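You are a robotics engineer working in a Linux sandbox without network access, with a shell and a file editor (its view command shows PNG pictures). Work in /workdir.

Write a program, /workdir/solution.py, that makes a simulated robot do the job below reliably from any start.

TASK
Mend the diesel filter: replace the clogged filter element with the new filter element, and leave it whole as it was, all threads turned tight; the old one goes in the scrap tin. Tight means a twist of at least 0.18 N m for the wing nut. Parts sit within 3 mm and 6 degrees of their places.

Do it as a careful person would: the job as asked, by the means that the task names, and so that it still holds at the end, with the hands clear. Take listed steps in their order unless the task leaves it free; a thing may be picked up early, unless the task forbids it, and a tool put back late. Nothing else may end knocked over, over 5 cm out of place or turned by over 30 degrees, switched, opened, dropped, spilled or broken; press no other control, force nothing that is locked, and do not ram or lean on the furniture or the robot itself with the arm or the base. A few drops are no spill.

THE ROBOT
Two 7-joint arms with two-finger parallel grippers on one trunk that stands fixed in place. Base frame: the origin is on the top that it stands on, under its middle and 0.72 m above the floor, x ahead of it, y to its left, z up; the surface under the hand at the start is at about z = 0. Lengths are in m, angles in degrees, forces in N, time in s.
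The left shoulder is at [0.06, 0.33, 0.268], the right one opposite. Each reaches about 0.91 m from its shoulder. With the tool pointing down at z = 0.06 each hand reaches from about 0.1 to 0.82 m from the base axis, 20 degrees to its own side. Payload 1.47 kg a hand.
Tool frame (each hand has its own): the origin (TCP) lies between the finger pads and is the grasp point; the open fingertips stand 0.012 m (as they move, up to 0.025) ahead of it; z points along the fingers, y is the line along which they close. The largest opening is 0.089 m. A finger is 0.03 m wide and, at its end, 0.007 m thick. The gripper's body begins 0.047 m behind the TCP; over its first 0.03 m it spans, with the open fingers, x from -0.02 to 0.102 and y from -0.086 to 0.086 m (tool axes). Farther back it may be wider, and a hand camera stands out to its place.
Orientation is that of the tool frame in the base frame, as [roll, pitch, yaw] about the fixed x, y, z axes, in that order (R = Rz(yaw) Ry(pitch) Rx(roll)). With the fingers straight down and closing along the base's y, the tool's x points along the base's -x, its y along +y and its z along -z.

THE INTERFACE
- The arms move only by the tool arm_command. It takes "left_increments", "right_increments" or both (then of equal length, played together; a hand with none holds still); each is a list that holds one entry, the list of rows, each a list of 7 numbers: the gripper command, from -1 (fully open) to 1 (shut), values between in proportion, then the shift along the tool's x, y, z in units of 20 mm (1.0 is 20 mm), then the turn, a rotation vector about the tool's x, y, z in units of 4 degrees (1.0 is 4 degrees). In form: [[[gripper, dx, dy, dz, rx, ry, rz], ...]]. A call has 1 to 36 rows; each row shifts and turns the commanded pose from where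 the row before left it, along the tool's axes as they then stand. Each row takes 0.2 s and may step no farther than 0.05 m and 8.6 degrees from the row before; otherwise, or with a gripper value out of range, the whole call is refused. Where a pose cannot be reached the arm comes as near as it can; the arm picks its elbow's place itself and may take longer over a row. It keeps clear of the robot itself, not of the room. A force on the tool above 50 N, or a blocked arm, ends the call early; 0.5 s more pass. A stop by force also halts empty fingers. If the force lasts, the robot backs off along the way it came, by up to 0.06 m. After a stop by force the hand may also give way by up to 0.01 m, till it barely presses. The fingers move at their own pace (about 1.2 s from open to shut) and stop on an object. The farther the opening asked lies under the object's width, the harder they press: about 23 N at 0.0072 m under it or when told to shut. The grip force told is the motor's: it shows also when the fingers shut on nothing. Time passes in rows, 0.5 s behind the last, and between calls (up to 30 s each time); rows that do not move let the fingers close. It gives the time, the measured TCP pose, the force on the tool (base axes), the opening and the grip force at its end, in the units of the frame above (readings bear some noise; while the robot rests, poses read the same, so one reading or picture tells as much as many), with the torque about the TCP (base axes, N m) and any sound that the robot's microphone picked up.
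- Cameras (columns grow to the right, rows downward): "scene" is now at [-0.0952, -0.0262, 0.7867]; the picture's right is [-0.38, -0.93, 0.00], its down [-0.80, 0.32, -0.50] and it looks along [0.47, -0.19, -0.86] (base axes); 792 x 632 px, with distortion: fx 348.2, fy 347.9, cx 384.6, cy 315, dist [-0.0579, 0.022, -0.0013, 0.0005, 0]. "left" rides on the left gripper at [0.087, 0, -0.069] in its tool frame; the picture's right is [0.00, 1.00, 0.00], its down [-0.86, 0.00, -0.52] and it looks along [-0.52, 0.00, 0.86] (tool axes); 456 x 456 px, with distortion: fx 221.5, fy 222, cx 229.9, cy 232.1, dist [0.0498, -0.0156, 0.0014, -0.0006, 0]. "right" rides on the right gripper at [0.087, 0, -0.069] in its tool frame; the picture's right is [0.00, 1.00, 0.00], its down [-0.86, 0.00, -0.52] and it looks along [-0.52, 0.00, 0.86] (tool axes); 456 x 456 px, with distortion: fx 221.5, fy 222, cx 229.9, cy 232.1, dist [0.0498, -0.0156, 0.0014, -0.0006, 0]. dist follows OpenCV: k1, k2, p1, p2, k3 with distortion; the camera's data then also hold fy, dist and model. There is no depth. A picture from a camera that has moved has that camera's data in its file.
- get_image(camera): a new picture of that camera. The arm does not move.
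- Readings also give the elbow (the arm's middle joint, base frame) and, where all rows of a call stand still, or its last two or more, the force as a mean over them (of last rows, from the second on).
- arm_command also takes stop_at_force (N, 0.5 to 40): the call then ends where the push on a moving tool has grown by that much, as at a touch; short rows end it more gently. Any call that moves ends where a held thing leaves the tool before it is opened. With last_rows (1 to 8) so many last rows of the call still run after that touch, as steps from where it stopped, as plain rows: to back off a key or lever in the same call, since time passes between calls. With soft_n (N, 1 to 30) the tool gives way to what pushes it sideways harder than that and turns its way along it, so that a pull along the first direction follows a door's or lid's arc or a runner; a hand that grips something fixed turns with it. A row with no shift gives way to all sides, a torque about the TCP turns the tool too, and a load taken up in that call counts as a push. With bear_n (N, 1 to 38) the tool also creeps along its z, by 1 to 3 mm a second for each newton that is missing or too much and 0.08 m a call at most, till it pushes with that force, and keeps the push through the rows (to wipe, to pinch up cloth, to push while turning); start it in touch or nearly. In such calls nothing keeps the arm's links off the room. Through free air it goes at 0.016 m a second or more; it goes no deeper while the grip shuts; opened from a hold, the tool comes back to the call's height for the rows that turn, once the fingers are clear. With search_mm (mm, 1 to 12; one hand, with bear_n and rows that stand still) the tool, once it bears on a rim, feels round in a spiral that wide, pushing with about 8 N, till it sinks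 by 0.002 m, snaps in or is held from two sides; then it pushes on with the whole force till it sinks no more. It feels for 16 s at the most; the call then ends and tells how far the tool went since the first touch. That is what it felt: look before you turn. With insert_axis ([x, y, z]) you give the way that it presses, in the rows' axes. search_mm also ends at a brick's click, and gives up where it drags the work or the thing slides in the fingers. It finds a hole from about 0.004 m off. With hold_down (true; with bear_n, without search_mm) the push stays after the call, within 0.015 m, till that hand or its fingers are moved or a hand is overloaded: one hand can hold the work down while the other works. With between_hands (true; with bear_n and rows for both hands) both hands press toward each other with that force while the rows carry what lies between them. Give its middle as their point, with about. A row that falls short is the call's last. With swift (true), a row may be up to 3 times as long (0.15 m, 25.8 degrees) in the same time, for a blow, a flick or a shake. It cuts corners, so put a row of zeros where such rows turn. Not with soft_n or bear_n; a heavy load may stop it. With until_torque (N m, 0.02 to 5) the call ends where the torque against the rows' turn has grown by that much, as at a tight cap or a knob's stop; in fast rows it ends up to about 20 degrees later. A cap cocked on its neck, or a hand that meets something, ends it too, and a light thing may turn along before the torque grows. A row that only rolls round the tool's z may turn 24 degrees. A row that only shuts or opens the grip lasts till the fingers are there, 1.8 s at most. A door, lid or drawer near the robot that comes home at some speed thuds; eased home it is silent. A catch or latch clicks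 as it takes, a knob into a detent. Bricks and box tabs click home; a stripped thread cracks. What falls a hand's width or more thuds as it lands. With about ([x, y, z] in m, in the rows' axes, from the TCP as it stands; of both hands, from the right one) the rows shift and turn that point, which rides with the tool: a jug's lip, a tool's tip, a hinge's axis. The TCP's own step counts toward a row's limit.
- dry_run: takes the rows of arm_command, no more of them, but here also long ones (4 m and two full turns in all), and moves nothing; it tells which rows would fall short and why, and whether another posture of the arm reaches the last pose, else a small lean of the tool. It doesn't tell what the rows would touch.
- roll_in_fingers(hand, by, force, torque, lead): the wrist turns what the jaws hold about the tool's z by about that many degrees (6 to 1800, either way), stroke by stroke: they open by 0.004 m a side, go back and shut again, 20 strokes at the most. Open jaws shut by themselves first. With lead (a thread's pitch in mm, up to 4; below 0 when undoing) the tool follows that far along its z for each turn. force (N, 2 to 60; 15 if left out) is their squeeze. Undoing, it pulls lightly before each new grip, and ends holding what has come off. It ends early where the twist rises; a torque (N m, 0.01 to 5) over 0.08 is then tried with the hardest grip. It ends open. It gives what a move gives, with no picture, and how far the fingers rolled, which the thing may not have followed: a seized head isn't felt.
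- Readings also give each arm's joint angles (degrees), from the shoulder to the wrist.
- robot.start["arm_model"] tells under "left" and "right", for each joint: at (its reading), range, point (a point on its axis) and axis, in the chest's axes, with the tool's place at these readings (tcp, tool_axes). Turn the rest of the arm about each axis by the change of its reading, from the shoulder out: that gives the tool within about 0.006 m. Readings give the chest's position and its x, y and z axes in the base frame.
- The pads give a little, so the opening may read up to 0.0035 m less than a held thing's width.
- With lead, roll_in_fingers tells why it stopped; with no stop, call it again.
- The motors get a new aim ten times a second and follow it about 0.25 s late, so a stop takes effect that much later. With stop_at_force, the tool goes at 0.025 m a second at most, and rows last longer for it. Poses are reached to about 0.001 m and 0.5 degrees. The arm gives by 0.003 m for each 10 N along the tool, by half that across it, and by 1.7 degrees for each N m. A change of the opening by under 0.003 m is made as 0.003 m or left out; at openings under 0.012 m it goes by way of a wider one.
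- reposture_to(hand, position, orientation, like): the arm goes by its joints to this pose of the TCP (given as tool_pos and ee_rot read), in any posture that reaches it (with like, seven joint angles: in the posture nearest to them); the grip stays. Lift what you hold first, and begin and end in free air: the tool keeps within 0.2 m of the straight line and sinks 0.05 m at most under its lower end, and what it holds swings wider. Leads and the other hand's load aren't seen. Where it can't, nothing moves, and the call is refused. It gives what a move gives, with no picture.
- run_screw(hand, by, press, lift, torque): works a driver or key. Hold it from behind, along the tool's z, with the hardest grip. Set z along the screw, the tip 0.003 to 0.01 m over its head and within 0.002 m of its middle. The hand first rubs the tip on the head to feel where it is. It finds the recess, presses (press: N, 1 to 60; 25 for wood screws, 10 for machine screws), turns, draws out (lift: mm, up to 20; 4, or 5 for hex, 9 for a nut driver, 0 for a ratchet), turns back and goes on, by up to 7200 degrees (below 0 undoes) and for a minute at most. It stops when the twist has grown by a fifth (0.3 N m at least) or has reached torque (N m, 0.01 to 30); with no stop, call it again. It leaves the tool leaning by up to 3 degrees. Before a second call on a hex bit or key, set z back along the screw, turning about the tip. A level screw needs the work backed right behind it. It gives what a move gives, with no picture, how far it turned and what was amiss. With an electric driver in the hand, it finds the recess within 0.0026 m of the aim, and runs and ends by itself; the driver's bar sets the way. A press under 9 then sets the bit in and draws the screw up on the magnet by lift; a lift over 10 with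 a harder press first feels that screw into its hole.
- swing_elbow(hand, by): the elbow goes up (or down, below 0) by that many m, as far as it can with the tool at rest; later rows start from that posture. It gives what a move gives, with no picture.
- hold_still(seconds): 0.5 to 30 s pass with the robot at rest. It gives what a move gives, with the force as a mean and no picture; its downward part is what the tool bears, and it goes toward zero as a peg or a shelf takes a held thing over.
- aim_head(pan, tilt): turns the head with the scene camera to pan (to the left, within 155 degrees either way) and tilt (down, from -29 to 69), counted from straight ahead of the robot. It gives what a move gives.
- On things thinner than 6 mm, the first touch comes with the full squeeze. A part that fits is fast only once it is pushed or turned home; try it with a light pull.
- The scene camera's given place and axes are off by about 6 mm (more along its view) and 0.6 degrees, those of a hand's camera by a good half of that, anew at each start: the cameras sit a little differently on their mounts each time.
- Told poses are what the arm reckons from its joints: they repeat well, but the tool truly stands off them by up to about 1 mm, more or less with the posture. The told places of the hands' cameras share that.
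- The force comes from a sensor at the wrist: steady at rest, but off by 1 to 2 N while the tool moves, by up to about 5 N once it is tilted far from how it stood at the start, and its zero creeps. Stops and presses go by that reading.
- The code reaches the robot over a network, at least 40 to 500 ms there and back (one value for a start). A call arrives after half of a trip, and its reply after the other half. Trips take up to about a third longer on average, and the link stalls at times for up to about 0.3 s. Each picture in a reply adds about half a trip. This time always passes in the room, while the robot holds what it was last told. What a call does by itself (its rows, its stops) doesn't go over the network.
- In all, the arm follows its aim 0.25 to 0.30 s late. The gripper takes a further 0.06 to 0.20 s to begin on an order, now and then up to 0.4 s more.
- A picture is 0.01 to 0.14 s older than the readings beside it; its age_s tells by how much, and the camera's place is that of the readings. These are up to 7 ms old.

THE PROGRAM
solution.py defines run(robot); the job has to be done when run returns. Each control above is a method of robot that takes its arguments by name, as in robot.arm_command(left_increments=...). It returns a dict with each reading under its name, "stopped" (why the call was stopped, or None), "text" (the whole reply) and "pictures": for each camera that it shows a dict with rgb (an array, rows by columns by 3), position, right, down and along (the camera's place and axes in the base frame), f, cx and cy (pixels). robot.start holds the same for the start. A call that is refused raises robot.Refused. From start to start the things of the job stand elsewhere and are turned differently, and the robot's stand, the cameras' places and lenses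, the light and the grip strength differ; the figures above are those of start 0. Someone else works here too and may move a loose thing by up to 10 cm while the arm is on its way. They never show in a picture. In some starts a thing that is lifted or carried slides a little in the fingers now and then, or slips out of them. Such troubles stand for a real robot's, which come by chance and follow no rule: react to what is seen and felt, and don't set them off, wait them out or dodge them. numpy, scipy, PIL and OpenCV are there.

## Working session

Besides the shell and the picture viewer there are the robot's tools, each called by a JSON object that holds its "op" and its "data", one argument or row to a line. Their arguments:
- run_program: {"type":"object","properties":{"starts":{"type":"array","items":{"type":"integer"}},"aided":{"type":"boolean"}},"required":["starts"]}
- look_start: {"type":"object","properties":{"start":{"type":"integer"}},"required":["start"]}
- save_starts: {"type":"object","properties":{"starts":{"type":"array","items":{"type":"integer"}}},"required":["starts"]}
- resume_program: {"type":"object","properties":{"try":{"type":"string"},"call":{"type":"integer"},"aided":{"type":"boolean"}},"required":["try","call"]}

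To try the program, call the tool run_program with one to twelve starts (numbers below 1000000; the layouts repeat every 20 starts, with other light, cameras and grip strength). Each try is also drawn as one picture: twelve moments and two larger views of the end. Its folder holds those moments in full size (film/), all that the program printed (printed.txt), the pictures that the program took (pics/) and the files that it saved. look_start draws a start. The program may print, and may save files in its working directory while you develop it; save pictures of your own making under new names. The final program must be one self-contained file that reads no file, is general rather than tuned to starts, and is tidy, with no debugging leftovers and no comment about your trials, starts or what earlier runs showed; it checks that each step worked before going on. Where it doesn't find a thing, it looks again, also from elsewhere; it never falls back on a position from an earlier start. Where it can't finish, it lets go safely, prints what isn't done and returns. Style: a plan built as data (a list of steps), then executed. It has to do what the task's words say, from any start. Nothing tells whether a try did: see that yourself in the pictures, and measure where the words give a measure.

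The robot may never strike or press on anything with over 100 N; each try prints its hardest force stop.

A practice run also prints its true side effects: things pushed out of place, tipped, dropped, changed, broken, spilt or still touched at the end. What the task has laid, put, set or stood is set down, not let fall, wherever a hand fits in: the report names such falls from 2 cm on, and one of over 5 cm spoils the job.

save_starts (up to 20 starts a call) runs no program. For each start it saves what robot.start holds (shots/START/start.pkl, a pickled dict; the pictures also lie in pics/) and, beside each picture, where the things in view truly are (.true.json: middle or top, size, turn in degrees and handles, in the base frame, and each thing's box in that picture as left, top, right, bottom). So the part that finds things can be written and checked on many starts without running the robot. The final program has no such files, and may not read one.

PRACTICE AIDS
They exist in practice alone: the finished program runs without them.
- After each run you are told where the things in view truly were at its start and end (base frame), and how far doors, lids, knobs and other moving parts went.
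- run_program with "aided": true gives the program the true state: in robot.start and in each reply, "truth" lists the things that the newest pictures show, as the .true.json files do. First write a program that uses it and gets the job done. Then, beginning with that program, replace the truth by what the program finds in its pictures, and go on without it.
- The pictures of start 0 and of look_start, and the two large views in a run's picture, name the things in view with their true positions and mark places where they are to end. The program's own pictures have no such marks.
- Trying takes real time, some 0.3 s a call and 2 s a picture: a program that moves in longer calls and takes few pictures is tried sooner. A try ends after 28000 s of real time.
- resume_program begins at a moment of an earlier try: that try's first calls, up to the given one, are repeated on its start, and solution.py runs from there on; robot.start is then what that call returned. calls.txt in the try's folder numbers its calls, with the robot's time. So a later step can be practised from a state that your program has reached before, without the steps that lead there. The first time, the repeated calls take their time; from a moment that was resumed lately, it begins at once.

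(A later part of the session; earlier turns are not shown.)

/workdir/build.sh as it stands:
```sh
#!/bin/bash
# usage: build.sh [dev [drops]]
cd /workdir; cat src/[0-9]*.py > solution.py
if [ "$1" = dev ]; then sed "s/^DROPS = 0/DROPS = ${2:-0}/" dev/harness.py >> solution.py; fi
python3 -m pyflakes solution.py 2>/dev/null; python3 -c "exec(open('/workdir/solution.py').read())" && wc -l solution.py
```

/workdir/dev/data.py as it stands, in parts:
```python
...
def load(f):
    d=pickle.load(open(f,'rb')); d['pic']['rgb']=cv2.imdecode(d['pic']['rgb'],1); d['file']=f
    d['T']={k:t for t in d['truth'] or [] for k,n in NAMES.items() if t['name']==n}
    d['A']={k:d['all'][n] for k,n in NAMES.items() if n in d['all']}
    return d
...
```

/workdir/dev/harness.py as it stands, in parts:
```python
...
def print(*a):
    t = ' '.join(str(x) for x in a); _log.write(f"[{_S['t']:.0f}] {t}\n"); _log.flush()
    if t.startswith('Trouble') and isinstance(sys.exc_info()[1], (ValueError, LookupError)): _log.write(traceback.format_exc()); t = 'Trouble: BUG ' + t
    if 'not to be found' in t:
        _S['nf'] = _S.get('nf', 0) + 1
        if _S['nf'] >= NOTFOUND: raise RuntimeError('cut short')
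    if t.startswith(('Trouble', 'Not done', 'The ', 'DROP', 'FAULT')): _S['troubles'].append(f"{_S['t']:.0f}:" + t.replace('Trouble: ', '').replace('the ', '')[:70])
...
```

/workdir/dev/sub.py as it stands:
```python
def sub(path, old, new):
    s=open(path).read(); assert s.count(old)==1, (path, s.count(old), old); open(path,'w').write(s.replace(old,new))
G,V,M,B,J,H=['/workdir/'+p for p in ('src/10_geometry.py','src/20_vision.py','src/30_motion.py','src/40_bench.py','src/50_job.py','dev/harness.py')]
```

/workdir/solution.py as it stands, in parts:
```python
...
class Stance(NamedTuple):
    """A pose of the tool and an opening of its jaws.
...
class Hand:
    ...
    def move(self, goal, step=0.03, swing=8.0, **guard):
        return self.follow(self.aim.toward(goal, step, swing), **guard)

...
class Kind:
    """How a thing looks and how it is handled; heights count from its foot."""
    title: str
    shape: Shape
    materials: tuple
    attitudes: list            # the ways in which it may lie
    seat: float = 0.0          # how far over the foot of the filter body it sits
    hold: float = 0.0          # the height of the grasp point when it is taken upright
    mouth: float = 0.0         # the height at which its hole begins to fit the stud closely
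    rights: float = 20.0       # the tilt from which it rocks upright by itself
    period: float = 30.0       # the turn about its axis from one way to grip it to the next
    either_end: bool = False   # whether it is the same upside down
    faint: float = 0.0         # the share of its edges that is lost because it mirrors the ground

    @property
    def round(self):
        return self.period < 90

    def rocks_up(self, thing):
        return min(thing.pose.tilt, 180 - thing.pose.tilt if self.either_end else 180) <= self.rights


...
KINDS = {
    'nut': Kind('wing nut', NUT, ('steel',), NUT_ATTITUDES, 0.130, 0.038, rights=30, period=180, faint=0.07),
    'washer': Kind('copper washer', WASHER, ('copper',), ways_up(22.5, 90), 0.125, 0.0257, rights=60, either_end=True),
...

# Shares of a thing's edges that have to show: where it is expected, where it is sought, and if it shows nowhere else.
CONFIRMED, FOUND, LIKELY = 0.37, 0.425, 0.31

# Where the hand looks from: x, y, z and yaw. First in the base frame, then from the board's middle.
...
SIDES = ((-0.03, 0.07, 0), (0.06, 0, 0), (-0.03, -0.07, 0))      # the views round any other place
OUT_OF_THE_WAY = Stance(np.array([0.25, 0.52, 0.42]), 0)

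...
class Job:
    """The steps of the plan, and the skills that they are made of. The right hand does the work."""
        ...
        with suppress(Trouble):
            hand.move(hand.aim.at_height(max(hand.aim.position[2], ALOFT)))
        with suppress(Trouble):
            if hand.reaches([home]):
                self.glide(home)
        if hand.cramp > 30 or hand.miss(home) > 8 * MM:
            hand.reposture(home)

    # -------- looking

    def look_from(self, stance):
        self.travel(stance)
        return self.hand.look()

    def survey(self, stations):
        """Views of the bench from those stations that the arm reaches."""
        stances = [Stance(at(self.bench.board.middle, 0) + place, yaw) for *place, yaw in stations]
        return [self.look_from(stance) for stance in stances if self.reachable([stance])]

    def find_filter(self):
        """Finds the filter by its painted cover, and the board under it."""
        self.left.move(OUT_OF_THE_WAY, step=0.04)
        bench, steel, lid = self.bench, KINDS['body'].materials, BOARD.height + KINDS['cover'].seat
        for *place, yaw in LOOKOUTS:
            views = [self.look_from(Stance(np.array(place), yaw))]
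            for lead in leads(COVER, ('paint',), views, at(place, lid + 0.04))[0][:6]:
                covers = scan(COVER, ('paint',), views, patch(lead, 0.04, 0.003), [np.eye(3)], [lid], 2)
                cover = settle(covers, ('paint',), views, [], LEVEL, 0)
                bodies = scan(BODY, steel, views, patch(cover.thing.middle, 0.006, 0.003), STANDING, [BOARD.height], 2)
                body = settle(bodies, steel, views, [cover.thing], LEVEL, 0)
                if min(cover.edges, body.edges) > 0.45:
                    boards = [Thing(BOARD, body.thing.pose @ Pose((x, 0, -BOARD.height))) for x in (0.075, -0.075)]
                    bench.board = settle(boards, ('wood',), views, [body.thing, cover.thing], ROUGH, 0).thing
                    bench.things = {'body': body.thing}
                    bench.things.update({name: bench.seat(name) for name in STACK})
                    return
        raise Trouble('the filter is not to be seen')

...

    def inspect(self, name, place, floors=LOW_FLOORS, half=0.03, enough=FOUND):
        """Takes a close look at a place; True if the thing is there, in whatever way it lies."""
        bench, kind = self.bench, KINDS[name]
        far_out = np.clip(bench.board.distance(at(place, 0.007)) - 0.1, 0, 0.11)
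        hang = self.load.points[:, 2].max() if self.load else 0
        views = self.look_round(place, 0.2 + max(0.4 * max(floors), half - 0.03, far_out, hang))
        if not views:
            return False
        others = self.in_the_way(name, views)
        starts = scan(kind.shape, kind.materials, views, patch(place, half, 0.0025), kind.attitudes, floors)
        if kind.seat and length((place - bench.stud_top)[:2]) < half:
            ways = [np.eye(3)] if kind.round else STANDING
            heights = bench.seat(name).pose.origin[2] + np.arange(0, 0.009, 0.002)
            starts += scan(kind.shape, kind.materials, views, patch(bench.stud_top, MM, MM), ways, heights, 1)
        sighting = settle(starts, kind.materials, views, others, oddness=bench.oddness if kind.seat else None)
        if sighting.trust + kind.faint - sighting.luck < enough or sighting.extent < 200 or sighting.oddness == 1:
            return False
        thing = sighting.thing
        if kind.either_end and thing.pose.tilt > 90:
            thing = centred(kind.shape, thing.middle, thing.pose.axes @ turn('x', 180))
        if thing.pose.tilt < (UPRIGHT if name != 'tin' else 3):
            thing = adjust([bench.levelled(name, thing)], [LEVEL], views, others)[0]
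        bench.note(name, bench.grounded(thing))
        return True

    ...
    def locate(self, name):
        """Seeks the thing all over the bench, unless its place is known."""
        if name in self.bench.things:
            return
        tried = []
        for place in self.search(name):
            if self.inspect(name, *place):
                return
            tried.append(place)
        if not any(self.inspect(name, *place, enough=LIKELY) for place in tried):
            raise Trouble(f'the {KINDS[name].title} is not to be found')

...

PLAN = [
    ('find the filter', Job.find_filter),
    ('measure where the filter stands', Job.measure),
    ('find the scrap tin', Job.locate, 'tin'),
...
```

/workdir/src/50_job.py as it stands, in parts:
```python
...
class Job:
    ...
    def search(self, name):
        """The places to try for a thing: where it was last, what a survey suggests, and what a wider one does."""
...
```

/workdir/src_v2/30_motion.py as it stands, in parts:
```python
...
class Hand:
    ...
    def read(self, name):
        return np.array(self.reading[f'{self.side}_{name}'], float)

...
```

{"op": "run_program", "data": {
  "starts": [678,657],
  "aided": true
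}}

```text
start 678: the program ran to its end; ended at 627 s after 388 calls; force stops 0; side effects: none; picture: runs/035_start678/film.png
truly, at the start (base frame, m): new filter element middle [0.452, 0.013, 0.05], turned -66.0 degrees; filter cover middle [0.35, 0.191, 0.106], turned -90.0 degrees; copper washer middle [0.35, 0.191, 0.143], turned -90.0 degrees; wing nut middle [0.35, 0.191, 0.157], turned -90.0 degrees; scrap tin middle [0.235, 0.022, 0.033], turned 98.0 degrees; rubber seal middle [0.429, -0.109, 0.033], turned -90.0 degrees; rubber seal middle [0.371, -0.109, 0.033], turned -90.0 degrees; dust ring middle [0.429, -0.189, 0.033], turned -90.0 degrees; rubber seal middle [0.313, -0.109, 0.033], turned -90.0 degrees; dust ring middle [0.371, -0.189, 0.033], turned -90.0 degrees; dust ring middle [0.313, -0.189, 0.033], turned -90.0 degrees; rubber seal middle [0.255, -0.109, 0.033], turned -90.0 degrees; filter board middle [0.35, 0.116, 0.008], turned -90.0 degrees; filter body middle [0.35, 0.191, 0.084], turned -90.0 degrees; pebble middle [0.654, -0.116, 0.004], turned -71.0 degrees; dust ring middle [0.255, -0.189, 0.033], turned -90.0 degrees
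truly, at the end (base frame, m): new filter element middle [0.348, 0.19, 0.07], turned -66.0 degrees; filter cover middle [0.349, 0.19, 0.106], turned -88.0 degrees; copper washer middle [0.349, 0.19, 0.142], turned -78.0 degrees; wing nut middle [0.349, 0.19, 0.157], turned -104.0 degrees; clogged filter element middle [0.235, 0.021, 0.054], turned -82.0 degrees; scrap tin middle [0.235, 0.022, 0.033], turned 98.0 degrees; filter body middle [0.349, 0.19, 0.084], turned -90.0 degrees; filter board middle [0.35, 0.116, 0.008], turned -90.0 degrees; rubber seal middle [0.371, -0.109, 0.033], turned -90.0 degrees; rubber seal middle [0.313, -0.109, 0.033], turned -90.0 degrees; rubber seal middle [0.429, -0.109, 0.033], turned -90.0 degrees; rubber seal middle [0.255, -0.109, 0.033], turned -90.0 degrees; dust ring middle [0.371, -0.189, 0.033], turned -90.0 degrees; dust ring middle [0.313, -0.189, 0.033], turned -90.0 degrees; dust ring middle [0.429, -0.189, 0.033], turned -90.0 degrees; dust ring middle [0.255, -0.189, 0.033], turned -90.0 degrees
603:The wing nut is turned tight with 0.26 N m. | 626:The filter is mended. t=626

start 657: the program ran to its end; ended at 1442 s after 946 calls; force stops 0; side effects: none; picture: runs/035_start657/film.png
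truly, at the start (base frame, m): new filter element middle [0.544, -0.063, 0.025], turned 86.0 degrees; filter cover middle [0.35, 0.141, 0.106], turned -90.0 degrees; copper washer middle [0.35, 0.141, 0.143], turned -90.0 degrees; wing nut middle [0.35, 0.141, 0.157], turned -90.0 degrees; scrap tin middle [0.29, -0.034, 0.033], turned -90.0 degrees; big nut middle [0.519, 0.421, 0.009], turned -70.0 degrees; thin short bolt middle [0.528, 0.405, 0.009], turned 105.0 degrees; thick short bolt middle [0.502, 0.369, 0.011], turned 67.0 degrees; big nut middle [0.545, 0.427, 0.009], turned -90.0 degrees; small nut middle [0.526, 0.387, 0.007], turned -30.0 degrees; small nut middle [0.542, 0.376, 0.007], turned -50.0 degrees; ball stud middle [0.594, 0.412, 0.016], turned to -0.0 degrees (shut 0.0, open 22.0); flat washer middle [0.553, 0.393, 0.005], turned -90.0 degrees; bolt nut middle [0.611, 0.47, 0.012], turned -94.0 degrees; ball joint middle [0.63, 0.397, 0.014], turned 122.0 degrees; long bright bolt middle [0.638, 0.444, 0.013], turned 86.0 degrees
truly, at the end (base frame, m): filter cover middle [0.351, 0.142, 0.106], turned -89.0 degrees; copper washer middle [0.351, 0.142, 0.142], turned 60.0 degrees; wing nut middle [0.351, 0.142, 0.157], turned -101.0 degrees; clogged filter element middle [0.291, -0.032, 0.054], turned -90.0 degrees; scrap tin middle [0.29, -0.033, 0.033], turned -90.0 degrees; filter body middle [0.351, 0.142, 0.084], turned -90.0 degrees; filter board middle [0.35, 0.067, 0.008], turned -90.0 degrees; rubber seal middle [0.371, -0.159, 0.033], turned -90.0 degrees; rubber seal middle [0.313, -0.159, 0.033], turned -90.0 degrees; rubber seal middle [0.429, -0.159, 0.033], turned -90.0 degrees; rubber seal middle [0.255, -0.159,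 0.033], turned -90.0 degrees; dust ring middle [0.371, -0.239, 0.033], turned -90.0 degrees; dust ring middle [0.313, -0.239, 0.033], turned -90.0 degrees; dust ring middle [0.429, -0.239, 0.033], turned -90.0 degrees
truly, parts that move: ball stud turns from 0 (shut) to 22 (open) degrees: -0 at the start, -0 to -0 on the way, -0 at the end
301:there is no way to get at wing nut | 802:there is no way to get at copper washer | 1118:filter cover is not where it was | 1410:The wing nut is turned tight with 0.23 N m. | 1442:The filter is mended. t=1442
```

```bash
cd /workdir; grep -h "line_up\|slide_on" runs/035_start678/log.txt runs/035_start657/log.txt | cut -c1-190; echo; grep -v "reckon\|twist\|felt\|  #\|thread" runs/035_start657/log.txt | sed -n '/STEP clear_nut/,/STEP scrap/p' | awk '/  dry/{n++; if(n<=2) print substr($0,1,170); next} {if(n>2) print "   ... " n " dry"; n=0; print substr($0,1,140)}' | head -90
```

```text
[362]   line_up p34 (0.0 0.0) load (-0.4 -0.0 75.0) firm/slid e 0.65 0.71 slid-firm (0.7 -0.1 -0.0) tilt 1 true off stud (-1.0 -1.0) aim-meas (-0.1 0.1 -0.6)
[378]   slide_on True
[401]   line_up p38 (0.0 0.0) load (0.6 -0.2 29.0) firm/slid e 0.59 0.64 slid-firm (-0.9 0.0 1.1) tilt 1 true off stud (-1.0 0.0) aim-meas (0.3 0.2 -0.1)
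[412]   slide_on True
[430]   line_up p42 (0.0 0.0) load (-0.6 -0.1 84.1) firm/slid e 0.57 0.57 slid-firm (0.2 0.0 -0.3) tilt 0 true off stud (0.0 -1.0) aim-meas (-0.2 0.1 -0.2)
[444]   slide_on True
[459]   line_up p46 (0.0 0.0) load (-2.2 -0.2 28.7) firm/slid e 0.80 0.85 slid-firm (2.6 -0.1 -3.0) tilt 3 true off stud (-3.0 0.0) aim-meas (-0.3 0.1 -0.2)
[462]   slide_on False
[465]   line_up p47 (1.1 0.0) load (-2.3 -0.2 28.7) firm/slid e 0.82 0.82 slid-firm (-0.1 0.0 0.2) tilt 3 true off stud (-2.0 0.0) aim-meas (0.0 -0.1 0.1)
[474]   slide_on True
[497]   line_up p51 (0.0 0.0) load (-0.4 0.0 38.0) firm/slid e 0.42 0.44 slid-firm (-0.5 0.0 0.7) tilt 0 true off stud (-1.0 0.0) aim-meas (0.4 -0.4 0.2)
[1061]   line_up p90 (0.0 0.0) load (-3.4 0.4 76.0) firm/slid e 0.62 0.75 slid-firm (2.0 0.1 -1.0) tilt 2 true off stud (-2.0 0.0) aim-meas (0.0 -0.4 -0.1)
[1079]   slide_on True
[1099]   line_up p94 (0.0 0.0) load (1.1 0.1 29.0) firm/slid e 0.60 0.61 slid-firm (0.9 0.2 -1.1) tilt 1 true off stud (1.0 0.0) aim-meas (0.0 0.0 0.4)
[1112]   slide_on True
[1223]   line_up p108 (0.0 0.0) load (-0.3 0.2 84.0) firm/slid e 0.55 0.55 slid-firm (0.2 0.0 -0.3) tilt 0 true off stud (1.0 0.0) aim-meas (0.2 -0.2 0.0)
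[1237]   slide_on True
[1263]   line_up p112 (0.0 0.0) load (-1.1 0.3 25.7) firm/slid e 0.78 0.81 slid-firm (2.0 0.1 -2.1) tilt 2 true off stud (1.0 0.0) aim-meas (-0.2 -0.7 -0.4)
[1274]   slide_on True
[1295]   line_up p116 (0.0 0.0) load (-0.5 0.2 38.0) firm/slid e 0.47 0.52 slid-firm (0.4 0.1 -0.3) tilt 2 true off stud (0.0 0.0) aim-meas (0.3 -0.8 0.0)

[152] STEP clear_nut call 96 cpu 33
[152]  grasp nut (351.6 141.3 183.0) y-90 l0 w20
[166]   sighted p21 True body e=0.61 c=-0.27 x=604 at (351.1 142.1 84.0) tilt 0 | true d=(1.1 1.1 0.0) tilt 0
[166]   sighted p21 True nut e=0.58 c=-0.10 x=403 at (350.8 141.5 156.8) tilt 0 | true d=(0.8 0.5 -0.2) tilt 0
[173]   grasped nut (351.1 142.1 183.0) y-89 l0 w0 w 0.0041
[291]  set_down nut (249.8 161.7 53.0) y-45 l0 w20
[301]   sighted p22 True nut e=0.58 c=-0.13 x=393 at (250.0 161.9 26.8) tilt 0 | true d=(1.0 -0.1 -0.2) tilt 0
[301]   dry right hand would fall short: row 1, 2 (row 1: the arm would meet the other arm; short by 0.006 m and 0.0 degrees; another posture of the arm
[301]   dry right hand would fall short: row 1, 2 (row 1: the arm would meet the other arm; short by 0.006 m and 0.0 degrees; another posture of the arm
   ... 38 dry
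[301]  DRAG nut
[301]   dry right hand would fall short: row 1, 4, 5, 6, 7, 8, 9 (row 1: the arm would meet the other arm; short by 0.011 m and 0.0 degrees; no clear po
[301]   dry right hand would fall short: row 1, 5, 6, 7, 8, 9 (row 1: the arm would meet the other arm; short by 0.011 m and 0.0 degrees; another postur
   ... 16 dry
[301]   drag False [0.249, 0.162, 0.027]
[301] Trouble: there is no way to get at the wing nut
[334]   REPOSTURE [ 22.7   3.6  32.1  93.3  -1.9  83.8 -34.6] (352.0 66.3 350.0) y-90 l0 w89
[336]    ->  [ 37.6   3.4  16.7  93.   -1.   84.  -35.4]
[336]   regrouped; truth {'nut': ([0.249, 0.162, 0.027], 0)}
[336]   dry right hand would fall short: row 3, 4, 5, 6, 7 (row 3: the arm would meet the other arm; short by 0.004 m and 1.0 degrees; another posture o
[336]   dry right hand would fall short: row 3, 4, 5, 6, 9, 10 (row 3: the arm would meet the other arm; short by 0.005 m and 1.0 degrees; no clear post
   ... 5 dry
[351]   inspect p25 True (250.0 161.9 26.8) nut e=0.56 c=-0.65 x=749 at (250.1 162.1 26.4) tilt 3 | true d=(1.1 0.1 -0.6) tilt 0
[351]   dry right hand would fall short: row 5, 6 (row 5: the arm would meet the other arm; short by 0.009 m and 16.0 degrees; another posture of the ar
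[351]   dry right hand would fall short: row 5, 6 (row 5: the arm would meet the other arm; short by 0.009 m and 16.0 degrees; another posture of the ar
   ... 9 dry
[351]  grasp nut (243.9 168.5 56.4) y-44 l10 w18
[376]   sighted p26 True nut e=0.62 c=-0.14 x=365 at (250.0 162.2 26.8) tilt 0 | true d=(1.0 0.2 -0.2) tilt 0
[380]   sighted p27 True nut e=0.52 c=-0.11 x=369 at (250.1 162.1 26.8) tilt 0 | true d=(1.1 0.1 -0.2) tilt 0
[383]   grasped nut (243.6 168.5 56.4) y-44 l10 w0 w 0.0041
[384]  set_down nut (243.5 180.0 56.4) y-45 l10 w18
[400]   REPOSTURE [ 18.7   3.6  36.4  93.6  -2.4  83.6 -34.5] (352.0 66.3 350.0) y-90 l0 w89
[402]    ->  [ 35.2   3.   19.1  93.6  -1.   83.5 -35.6]
[402]   dry right hand would fall short: row 3, 4, 5, 6, 7 (row 3: the arm would meet the other arm; short by 0.007 m and 2.0 degrees; another posture o
[402]   dry right hand would fall short: row 6, 7, 8, 9, 10 (row 6: the arm would meet the other arm; short by 0.108 m and 0.0 degrees; no clear posture
   ... 6 dry
[416]   inspect p30 False (249.8 173.6 26.8) nut e=0.54 c=-0.66 x=746 at (249.4 171.7 26.2) tilt 4 | true d=(0.4 0.7 -0.8) tilt 0
[416]   dry right hand would fall short: row 5, 6 (row 5: the arm is stretched; short by 0.021 m and 7.0 degrees; no clear posture reaches the last pose
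[440]   places nut ['(248.0 172.0)', '(351.1 142.1)', '(291.3 -33.9)', '(390.0 130.0)', '(664.0 8.0)', '(14.0 20.0)'] [0.249, 0.171, 0.027]
[440]   dry right hand would fall short: row 5, 6, 7, 8, 9, 10, 11, 12, 13 (row 5: the arm would meet the other arm; short by 0.033 m and 23.0 degrees; 
[440]   dry right hand would fall short: row 6, 8, 9, 10, 11, 12 (row 6: the arm would meet the other arm; short by 0.007 m and 1.0 degrees; no clear po
   ... 6 dry
[457]   inspect p36 False (248.0 172.0 18.6) nut e=0.55 c=-0.69 x=753 at (249.3 171.6 26.1) tilt 5 | true d=(0.3 0.6 -0.9) tilt 0
[478]   REPOSTURE [ 32.8  40.7  62.1  55.6 -35.7 100.  -99.5] (321.1 212.1 350.0) y0 l0 w89
[480]    ->  [  62.4   29.4    3.    57.    -1.3   93.8 -115.1]
[485]   inspect p39 False (351.1 142.1 153.0) nut e=0.24 c=-0.30 x=1000 at (331.6 143.9 145.3) tilt 91 | true d=(82.6 -27.1 118.3) tilt 0
[520]   inspect p42 False (291.3 -33.9 32.5) nut e=0.28 c=-0.24 x=559 at (325.7 -69.9 24.9) tilt 105 | true d=(76.7 -240.9 -2.1) tilt 0
[548]   inspect p45 False (390.0 130.0 18.6) nut e=0.23 c=0.06 x=603 at (369.8 97.1 41.7) tilt 151 | true d=(120.8 -73.9 14.7) tilt 0
[548]   dry right hand would fall short: row 3, 4, 5, 9, 10 (row 3: the arm is stretched; short by 0.035 m and 0.0 degrees; no clear posture reaches the
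[548]   dry right hand would fall short: row 6, 7, 8, 9, 10 (row 6: the arm is stretched; short by 0.011 m and 0.0 degrees; no clear posture reaches the
   ... 10 dry
[577]   inspect p48 False (664.0 8.0 18.6) nut e=0.30 c=0.02 x=475 at (669.3 -4.1 16.2) tilt 116 | true d=(420.3 -175.1 -10.8) tilt 0
[577]   dry right hand would fall short: row 4, 5, 6, 7, 10, 11 (row 4: the arm would meet the other arm; short by 0.116 m and 11.0 degrees; no clear po
[577]   dry right hand would fall short: row 4, 5, 6, 10, 11 (row 4: the arm would meet the other arm; short by 0.074 m and 0.0 degrees; no clear postur
   ... 6 dry
[598]   inspect p51 False (14.0 20.0 18.6) nut e=0.31 c=0.08 x=592 at (14.3 22.4 36.4) tilt 88 | true d=(-234.7 -148.6 9.4) tilt 0
[598]   dry right hand would fall short: row 2, 3, 4, 5, 6 (row 2: the arm would meet the other arm; short by 0.108 m and 32.0 degrees; no clear posture
[615]   dry right hand would fall short: row 4, 5 (row 4: the arm is stretched; short by 0.099 m and 18.0 degrees; no clear posture reaches the last pos
[615]   places nut ['(248.0 174.0)', '(12.0 -20.0)', '(668.0 8.0)'] [0.249, 0.171, 0.027]
[615]   dry right hand would fall short: row 4, 5, 6, 7 (row 4: the arm would meet the other arm; short by 0.088 m and 10.0 degrees; another posture of 
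[615]   dry right hand would fall short: row 5, 7, 8, 9, 10, 11 (row 5: the arm would meet the other arm; short by 0.004 m and 0.0 degrees; no clear pos
   ... 6 dry
[632]   inspect p56 False (248.0 174.0 18.6) nut e=0.54 c=-0.66 x=759 at (249.5 171.9 26.8) tilt 5 | true d=(0.5 0.9 -0.2) tilt 0
[632]   dry right hand would fall short: row 2, 3, 4, 5, 6, 7, 8, 9, 10, 11 (row 2: the arm would meet the other arm; short by 0.093 m and 38.0 degrees;
[632]   dry right hand would fall short: row 2, 3, 4, 5, 6, 7, 8, 9, 10 (row 2: the arm would meet the other arm; short by 0.119 m and 38.0 degrees; no 
   ... 6 dry
[654]   inspect p59 False (12.0 -20.0 18.6) nut e=0.30 c=0.09 x=591 at (12.2 -23.2 43.3) tilt 93 | true d=(-236.8 -194.2 16.3) tilt 0
[654]   dry right hand would fall short: row 7, 8, 9, 10, 11 (row 7: the arm is stretched; short by 0.026 m and 0.0 degrees; no clear posture reaches th
[654]   dry right hand would fall short: row 4, 5, 6, 10, 11 (row 4: the arm is stretched; short by 0.027 m and 2.0 degrees; no clear posture reaches th
   ... 10 dry
[678]   REPOSTURE [ 21.4   3.1  33.4  93.9  -1.7  83.4 -35.1] (352.0 66.3 350.0) y-90 l0 w89
[680]    ->  [ 34.4   3.   19.9  93.5  -0.9  83.6 -35.8]
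[680]   inspect p59 False (668.0 8.0 18.6) nut e=0.30 c=0.09 x=591 at (12.2 -23.2 43.3) tilt 93 | true d=(-236.8 -194.2 16.3) tilt 0
[680]   dry right hand would fall short: row 3, 4, 5, 6 (row 3: the arm would meet the other arm; short by 0.093 m and 32.0 degrees; another posture of 
[680]   dry right hand would fall short: row 4, 6, 7, 8, 9, 10 (row 4: the arm would meet the other arm; short by 0.007 m and 0.0 degrees; no clear post
   ... 6 dry
[694]   inspect p62 True (248.0 172.0 18.6) nut e=0.55 c=-0.64 x=748 at (249.5 171.8 26.6) tilt 4 | true d=(0.5 0.8 -0.4) tilt 0
[694]   dry right hand would fall short: row 4, 5 (row 4: the arm would meet the other arm; short by 0.006 m and 19.0 degrees; another posture of the ar
[694]   dry right hand would fall short: row 4, 5 (row 4: the arm would meet the other arm; short by 0.006 m and 19.0 degrees; another posture of the ar
   ... 12 dry
[694]  grasp nut (245.4 167.5 45.1) y-135 l40 w62
[720]   sighted p63 True nut e=0.57 c=-0.81 x=430 at (249.3 172.2 26.8) tilt 0 | true d=(0.3 1.2 -0.2) tilt 0
[725]   sighted p64 True nut e=0.54 c=-0.75 x=546 at (249.5 172.1 26.8) tilt 0 | true d=(0.5 1.1 -0.2) tilt 0
[728]   grasped nut (245.0 167.7 45.1) y-134 l40 w0 w 0.0487
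[729]  set_down nut (245.4 133.4 45.1) y-135 l40 w62
[747]   dry right hand would fall short: row 4, 5, 6, 7 (row 4: the arm would meet the other arm; short by 0.074 m and 29.0 degrees; another posture of 
[747]   dry right hand would fall short: row 3, 4, 9, 10 (row 3: the arm would meet the other arm; short by 0.004 m and 1.0 degrees; another posture of 
   ... 5 dry
[762]   inspect p67 True (249.8 137.8 26.7) nut e=0.56 c=-0.58 x=753 at (250.2 138.1 26.3) tilt 3 | true d=(1.2 0.1 -0.7) tilt 0
[762] STEP clear_washer call 501 cpu 196
```

```bash
cd /workdir && python3 - <<'EOF'
import pickle,glob,re,numpy as np
for r in ('035_start657','035_start678','032_start343'):
    d=pickle.load(open(sorted(glob.glob(f'runs/{r}/*.pk'))[5],'rb'))['rep']; print({k:v for k,v in d.items() if k.startswith('left') and k[5:] in('tool_pos','ee_rot','joint angles','elbow')})
# where things were set down, and whether "other arm" came up at the grasp/after set_down
for lg in sorted(glob.glob('runs/0[23]*/log.txt')):
    L=open(lg).read().split('\n'); out=[]
    for i,l in enumerate(L):
        m=re.search(r' (set_down|grasp) (\w+) \(([-\d. ]+)\) y(-?\d+)',l)
        if m:
            p=np.array(m[3].split(),float); d=np.hypot(p[0]-60,p[1]-330)
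            if d<300 and m[1]=='set_down': out.append(f'{m[2]} d{d:.0f} y{m[4]}')
    n=sum('other arm' in l for l in L)
    if out or n: print(lg[5:17],n,sum('no way to get' in l for l in L),out[:5])
EOF
```

```text
{'left_tool_pos': [0.2495, 0.52, 0.4201], 'left_ee_rot': [180.0, 0.0, 180.0], 'left_joint angles': [-78.3, -40.1, 18.5, 116.9, 12.1, 101.4, 118.5], 'left_elbow': [0.0459, 0.179, 0.5239]}
{'left_tool_pos': [0.25, 0.52, 0.42], 'left_ee_rot': [180.0, 0.1, 179.9], 'left_joint angles': [-68.1, -38.3, 13.1, 117.1, 8.3, 100.3, 123.7], 'left_elbow': [0.0181, 0.194, 0.5299]}
{'left_tool_pos': [0.25, 0.5198, 0.4197], 'left_ee_rot': [179.9, 0.0, 179.7], 'left_joint angles': [59.0, -71.6, -32.0, 111.0, -40.8, 129.7, -161.3], 'left_elbow': [-0.052, 0.57, 0.4032]}
022_start124 9 0 ['nut d236 y0', 'washer d213 y-45', 'plate d275 y0']
022_start134 0 0 ['new d287 y-90']
022_start137 0 0 ['nut d260 y-45']
023_start161 0 0 ['washer d234 y0']
023_start163 0 0 ['nut d253 y-45']
023_start164 5 0 ['nut d236 y0', 'washer d212 y-45', 'plate d283 y0']
023_start166 0 1 ['new d293 y-90']
023_start174 1 0 ['new d295 y-90', 'plate d261 y-90']
023_start175 0 0 ['washer d276 y0']
023_start176 0 0 ['new d257 y-90']
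023_start177 0 0 ['nut d253 y-45', 'washer d296 y0']
028_start181 12 0 ['nut d237 y0', 'washer d198 y0', 'plate d292 y0']
028_start183 0 0 ['nut d253 y-45']
028_start184 0 0 ['nut d222 y-45', 'washer d275 y0']
028_start186 0 0 ['new d287 y-90', 'nut d288 y-45']
028_start188 0 0 ['nut d299 y-135']
028_start194 0 0 ['new d287 y-90']
028_start195 0 0 ['washer d276 y0']
028_start196 0 0 ['new d257 y-90']
028_start197 0 0 ['nut d253 y-45', 'washer d296 y0']
028_start199 0 0 ['washer d276 y0']
029_start181 0 0 ['washer d234 y0']
029_start194 0 0 ['new d287 y-90']
029_start195 0 0 ['washer d276 y0']
029_start203 1 0 ['washer d267 y0']
030_start203 0 0 ['nut d251 y-45', 'washer d267 y0']
030_start206 0 0 ['new d287 y-90']
030_start217 0 0 ['nut d253 y-45']
032_start343 8 0 ['nut d252 y-45', 'nut d268 y0']
035_start657 220 2 ['nut d254 y-45', 'nut d237 y-45', 'nut d270 y-135', 'washer d232 y0', 'plate d239 y0']
035_start678 0 0 ['washer d236 y0']
```

View /workdir/runs/034_start657/film/05_363s.png

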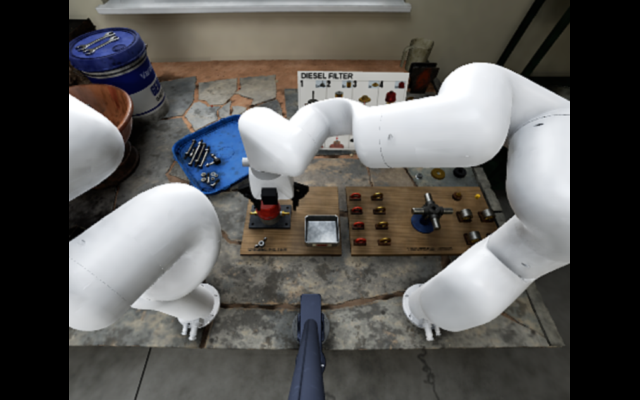

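```bash
cd /workdir && python3 - <<'EOF'
import pickle,glob,json
seen={}
for r in ('035_start657','035_start678','030_start200','028_start180'):
    d=pickle.load(open(sorted(glob.glob(f'runs/{r}/*.pk'))[-1],'rb'))
    for n,t in d['all'].items():
        if t['centre'][2]+t['size'][2]/2>0.12 and 'filter' not in n and 'wing' not in n and 'washer' not in n: print(r,n,t['centre'],t['size'])
EOF
cat > /tmp/e5.py <<'EOF'
exec(open('/workdir/dev/sub.py').read())
sub(B,'''    faint: float = 0.0         # the share of its edges that is lost because it mirrors the ground
''','''    bars: tuple = (0.425, 0.31)    # the share of its edges that has to show: at first, and if it shows nowhere else
''')
sub(B,'''0.130, 0.038, rights=30, period=180, faint=0.07),''','''0.130, 0.038, rights=30, period=180, bars=(0.3, 0.25)),''')
sub(J,'''        if sighting.trust + kind.faint - sighting.luck < enough or''','''        if sighting.trust - sighting.luck < kind.bars[lenient] or''')
sub(J,'half=0.03, enough=FOUND):','half=0.03, lenient=False):')
sub(J,'*place, enough=LIKELY)','*place, lenient=True)')
sub(J,'''# Shares of a thing's edges that have to show: where it is expected, where it is sought, and if it shows nowhere else.
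CONFIRMED, FOUND, LIKELY = 0.37, 0.425, 0.31
''','''CONFIRMED = 0.37    # the share of a thing's edges that has to show where it is expected
''')
sub(J,'OUT_OF_THE_WAY = Stance(np.array([0.25, 0.52, 0.42]), 0)','OUT_OF_THE_WAY = Stance(np.array([0.3, 0.66, 0.45]), 0)')
sub(J,'''    def find_filter(self):
        """Finds the filter by its painted cover, and the board under it."""
        self.left.move(OUT_OF_THE_WAY, step=0.04)
''','''    def find_filter(self):
        """Finds the filter by its painted cover, and the board under it."""
''')
sub(J,'''    # -------- looking
''','''    def make_room(self):
        """Parks the left hand far enough out that its elbow, raised, stands over its own shoulder."""
        self.left.move(OUT_OF_THE_WAY, step=0.04)
        with suppress(self.robot.Refused):
            self.robot.swing_elbow(hand='left', by=0.2)

    # -------- looking
''')
sub(J,'''PLAN = [
''','''PLAN = [
    ('park the left arm', Job.make_room),
''')
EOF
python3 /tmp/e5.py; ./build.sh; awk 'length>120' solution.py; cat >> solution.py <<'EOF'


def run(robot):
    job = Job(robot); s = robot.start
    job.left.move(OUT_OF_THE_WAY, step=0.04); a = job.left.reading
    b = robot.swing_elbow(hand='left', by=0.2)
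    print(s['left_tool_pos'], a['left_elbow'], '->', b['left_elbow'], b['left_tool_pos'], b['left_joint angles'], b['text'].split('\n')[0][:120])
    if s['left_joint angles'][0] < 0: robot.aim_head(pan=55, tilt=30); robot.get_image(camera='scene')
EOF
```

```text
1876 solution.py
Traceback (most recent call last):
  File "<stdin>", line 6, in <module>
KeyError: 'size'
```

```bash
cd /workdir && python3 - <<'EOF'
import pickle,glob,json
for r in ('035_start657','030_start200','028_start180'):
    d=pickle.load(open(sorted(glob.glob(f'runs/{r}/*.pk'))[-1],'rb'))
    for n,t in d['all'].items():
        c=t.get('centre') or t.get('top')
        if c and c[2]>0.06 and 'filter' not in n and 'wing' not in n and 'washer' not in n: print(r,n,{k:v for k,v in t.items() if k not in('name','box','handles')})
EOF
```

```text
035_start657 lorry joint cross {'centre': [0.33, -0.386, 0.094], 'size': [0.128, 0.128, 0.034], 'yaw': -90.0, 'tilt': 0, 'foot_top_z': [0.077, 0.111]}
035_start657 leaflet {'centre': [0.781, -0.157, 0.133], 'size': [0.42, 0.193, 0.265], 'yaw': -91.0, 'tilt': 0, 'foot_top_z': [0.0, 0.265]}
035_start657 pressure plate {'centre': [0.351, 0.142, 0.112], 'size': [0.044, 0.042, 0.014], 'yaw': -90.0, 'tilt': 0, 'foot_top_z': [0.105, 0.119]}
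030_start200 wash basin {'centre': [0.551, 0.7, 0.169], 'size': [0.445, 0.445, 0.138], 'yaw': -90.0, 'tilt': 0, 'foot_top_z': [0.1, 0.238]}
030_start200 emery paper {'centre': [0.489, 0.728, 0.114], 'corners': [[0.519, 0.732, 0.104], [0.494, 0.758, 0.104], [0.456, 0.725, 0.11], [0.482, 0.699, 0.104]], 'top_z': 0.121, 'own_corners': [[0.482, 0.699, 0.104], [0.519, 0.732, 0.104], [0.494, 0.758, 0.104], [0.456, 0.725, 0.11]], 'lies_open': 0.85}
030_start200 engine mount {'centre': [0.599, 0.703, 0.173], 'size': [0.128, 0.138, 0.084], 'yaw': 120.0, 'tilt': 90, 'foot_top_z': [0.104, 0.242]}
030_start200 leaflet {'centre': [0.746, -0.312, 0.133], 'size': [0.42, 0.193, 0.265], 'yaw': -93.0, 'tilt': 0, 'foot_top_z': [0.0, 0.265]}
030_start200 lorry joint cross {'centre': [0.28, -0.536, 0.094], 'size': [0.128, 0.128, 0.034], 'yaw': -90.0, 'tilt': 0, 'foot_top_z': [0.077, 0.111]}
030_start200 pressure plate {'centre': [0.3, -0.01, 0.112], 'size': [0.044, 0.042, 0.014], 'yaw': -88.0, 'tilt': 0, 'foot_top_z': [0.105, 0.119]}
028_start180 wash basin {'centre': [0.551, 0.7, 0.169], 'size': [0.445, 0.445, 0.138], 'yaw': -90.0, 'tilt': 0, 'foot_top_z': [0.1, 0.238]}
028_start180 emery paper {'centre': [0.489, 0.728, 0.114], 'corners': [[0.519, 0.732, 0.104], [0.494, 0.758, 0.104], [0.456, 0.725, 0.11], [0.482, 0.699, 0.104]], 'top_z': 0.121, 'own_corners': [[0.482, 0.699, 0.104], [0.519, 0.732, 0.104], [0.494, 0.758, 0.104], [0.456, 0.725, 0.11]], 'lies_open': 0.85}
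028_start180 engine mount {'centre': [0.599, 0.703, 0.173], 'size': [0.128, 0.138, 0.084], 'yaw': 120.0, 'tilt': 90, 'foot_top_z': [0.104, 0.242]}
028_start180 leaflet {'centre': [0.746, -0.312, 0.133], 'size': [0.42, 0.193, 0.265], 'yaw': -93.0, 'tilt': 0, 'foot_top_z': [0.0, 0.265]}
028_start180 lorry joint cross {'centre': [0.28, -0.536, 0.094], 'size': [0.128, 0.128, 0.034], 'yaw': -90.0, 'tilt': 0, 'foot_top_z': [0.077, 0.111]}
028_start180 pressure plate {'centre': [0.3, -0.009, 0.112], 'size': [0.044, 0.042, 0.014], 'yaw': -150.0, 'tilt': 0, 'foot_top_z': [0.105, 0.119]}
```

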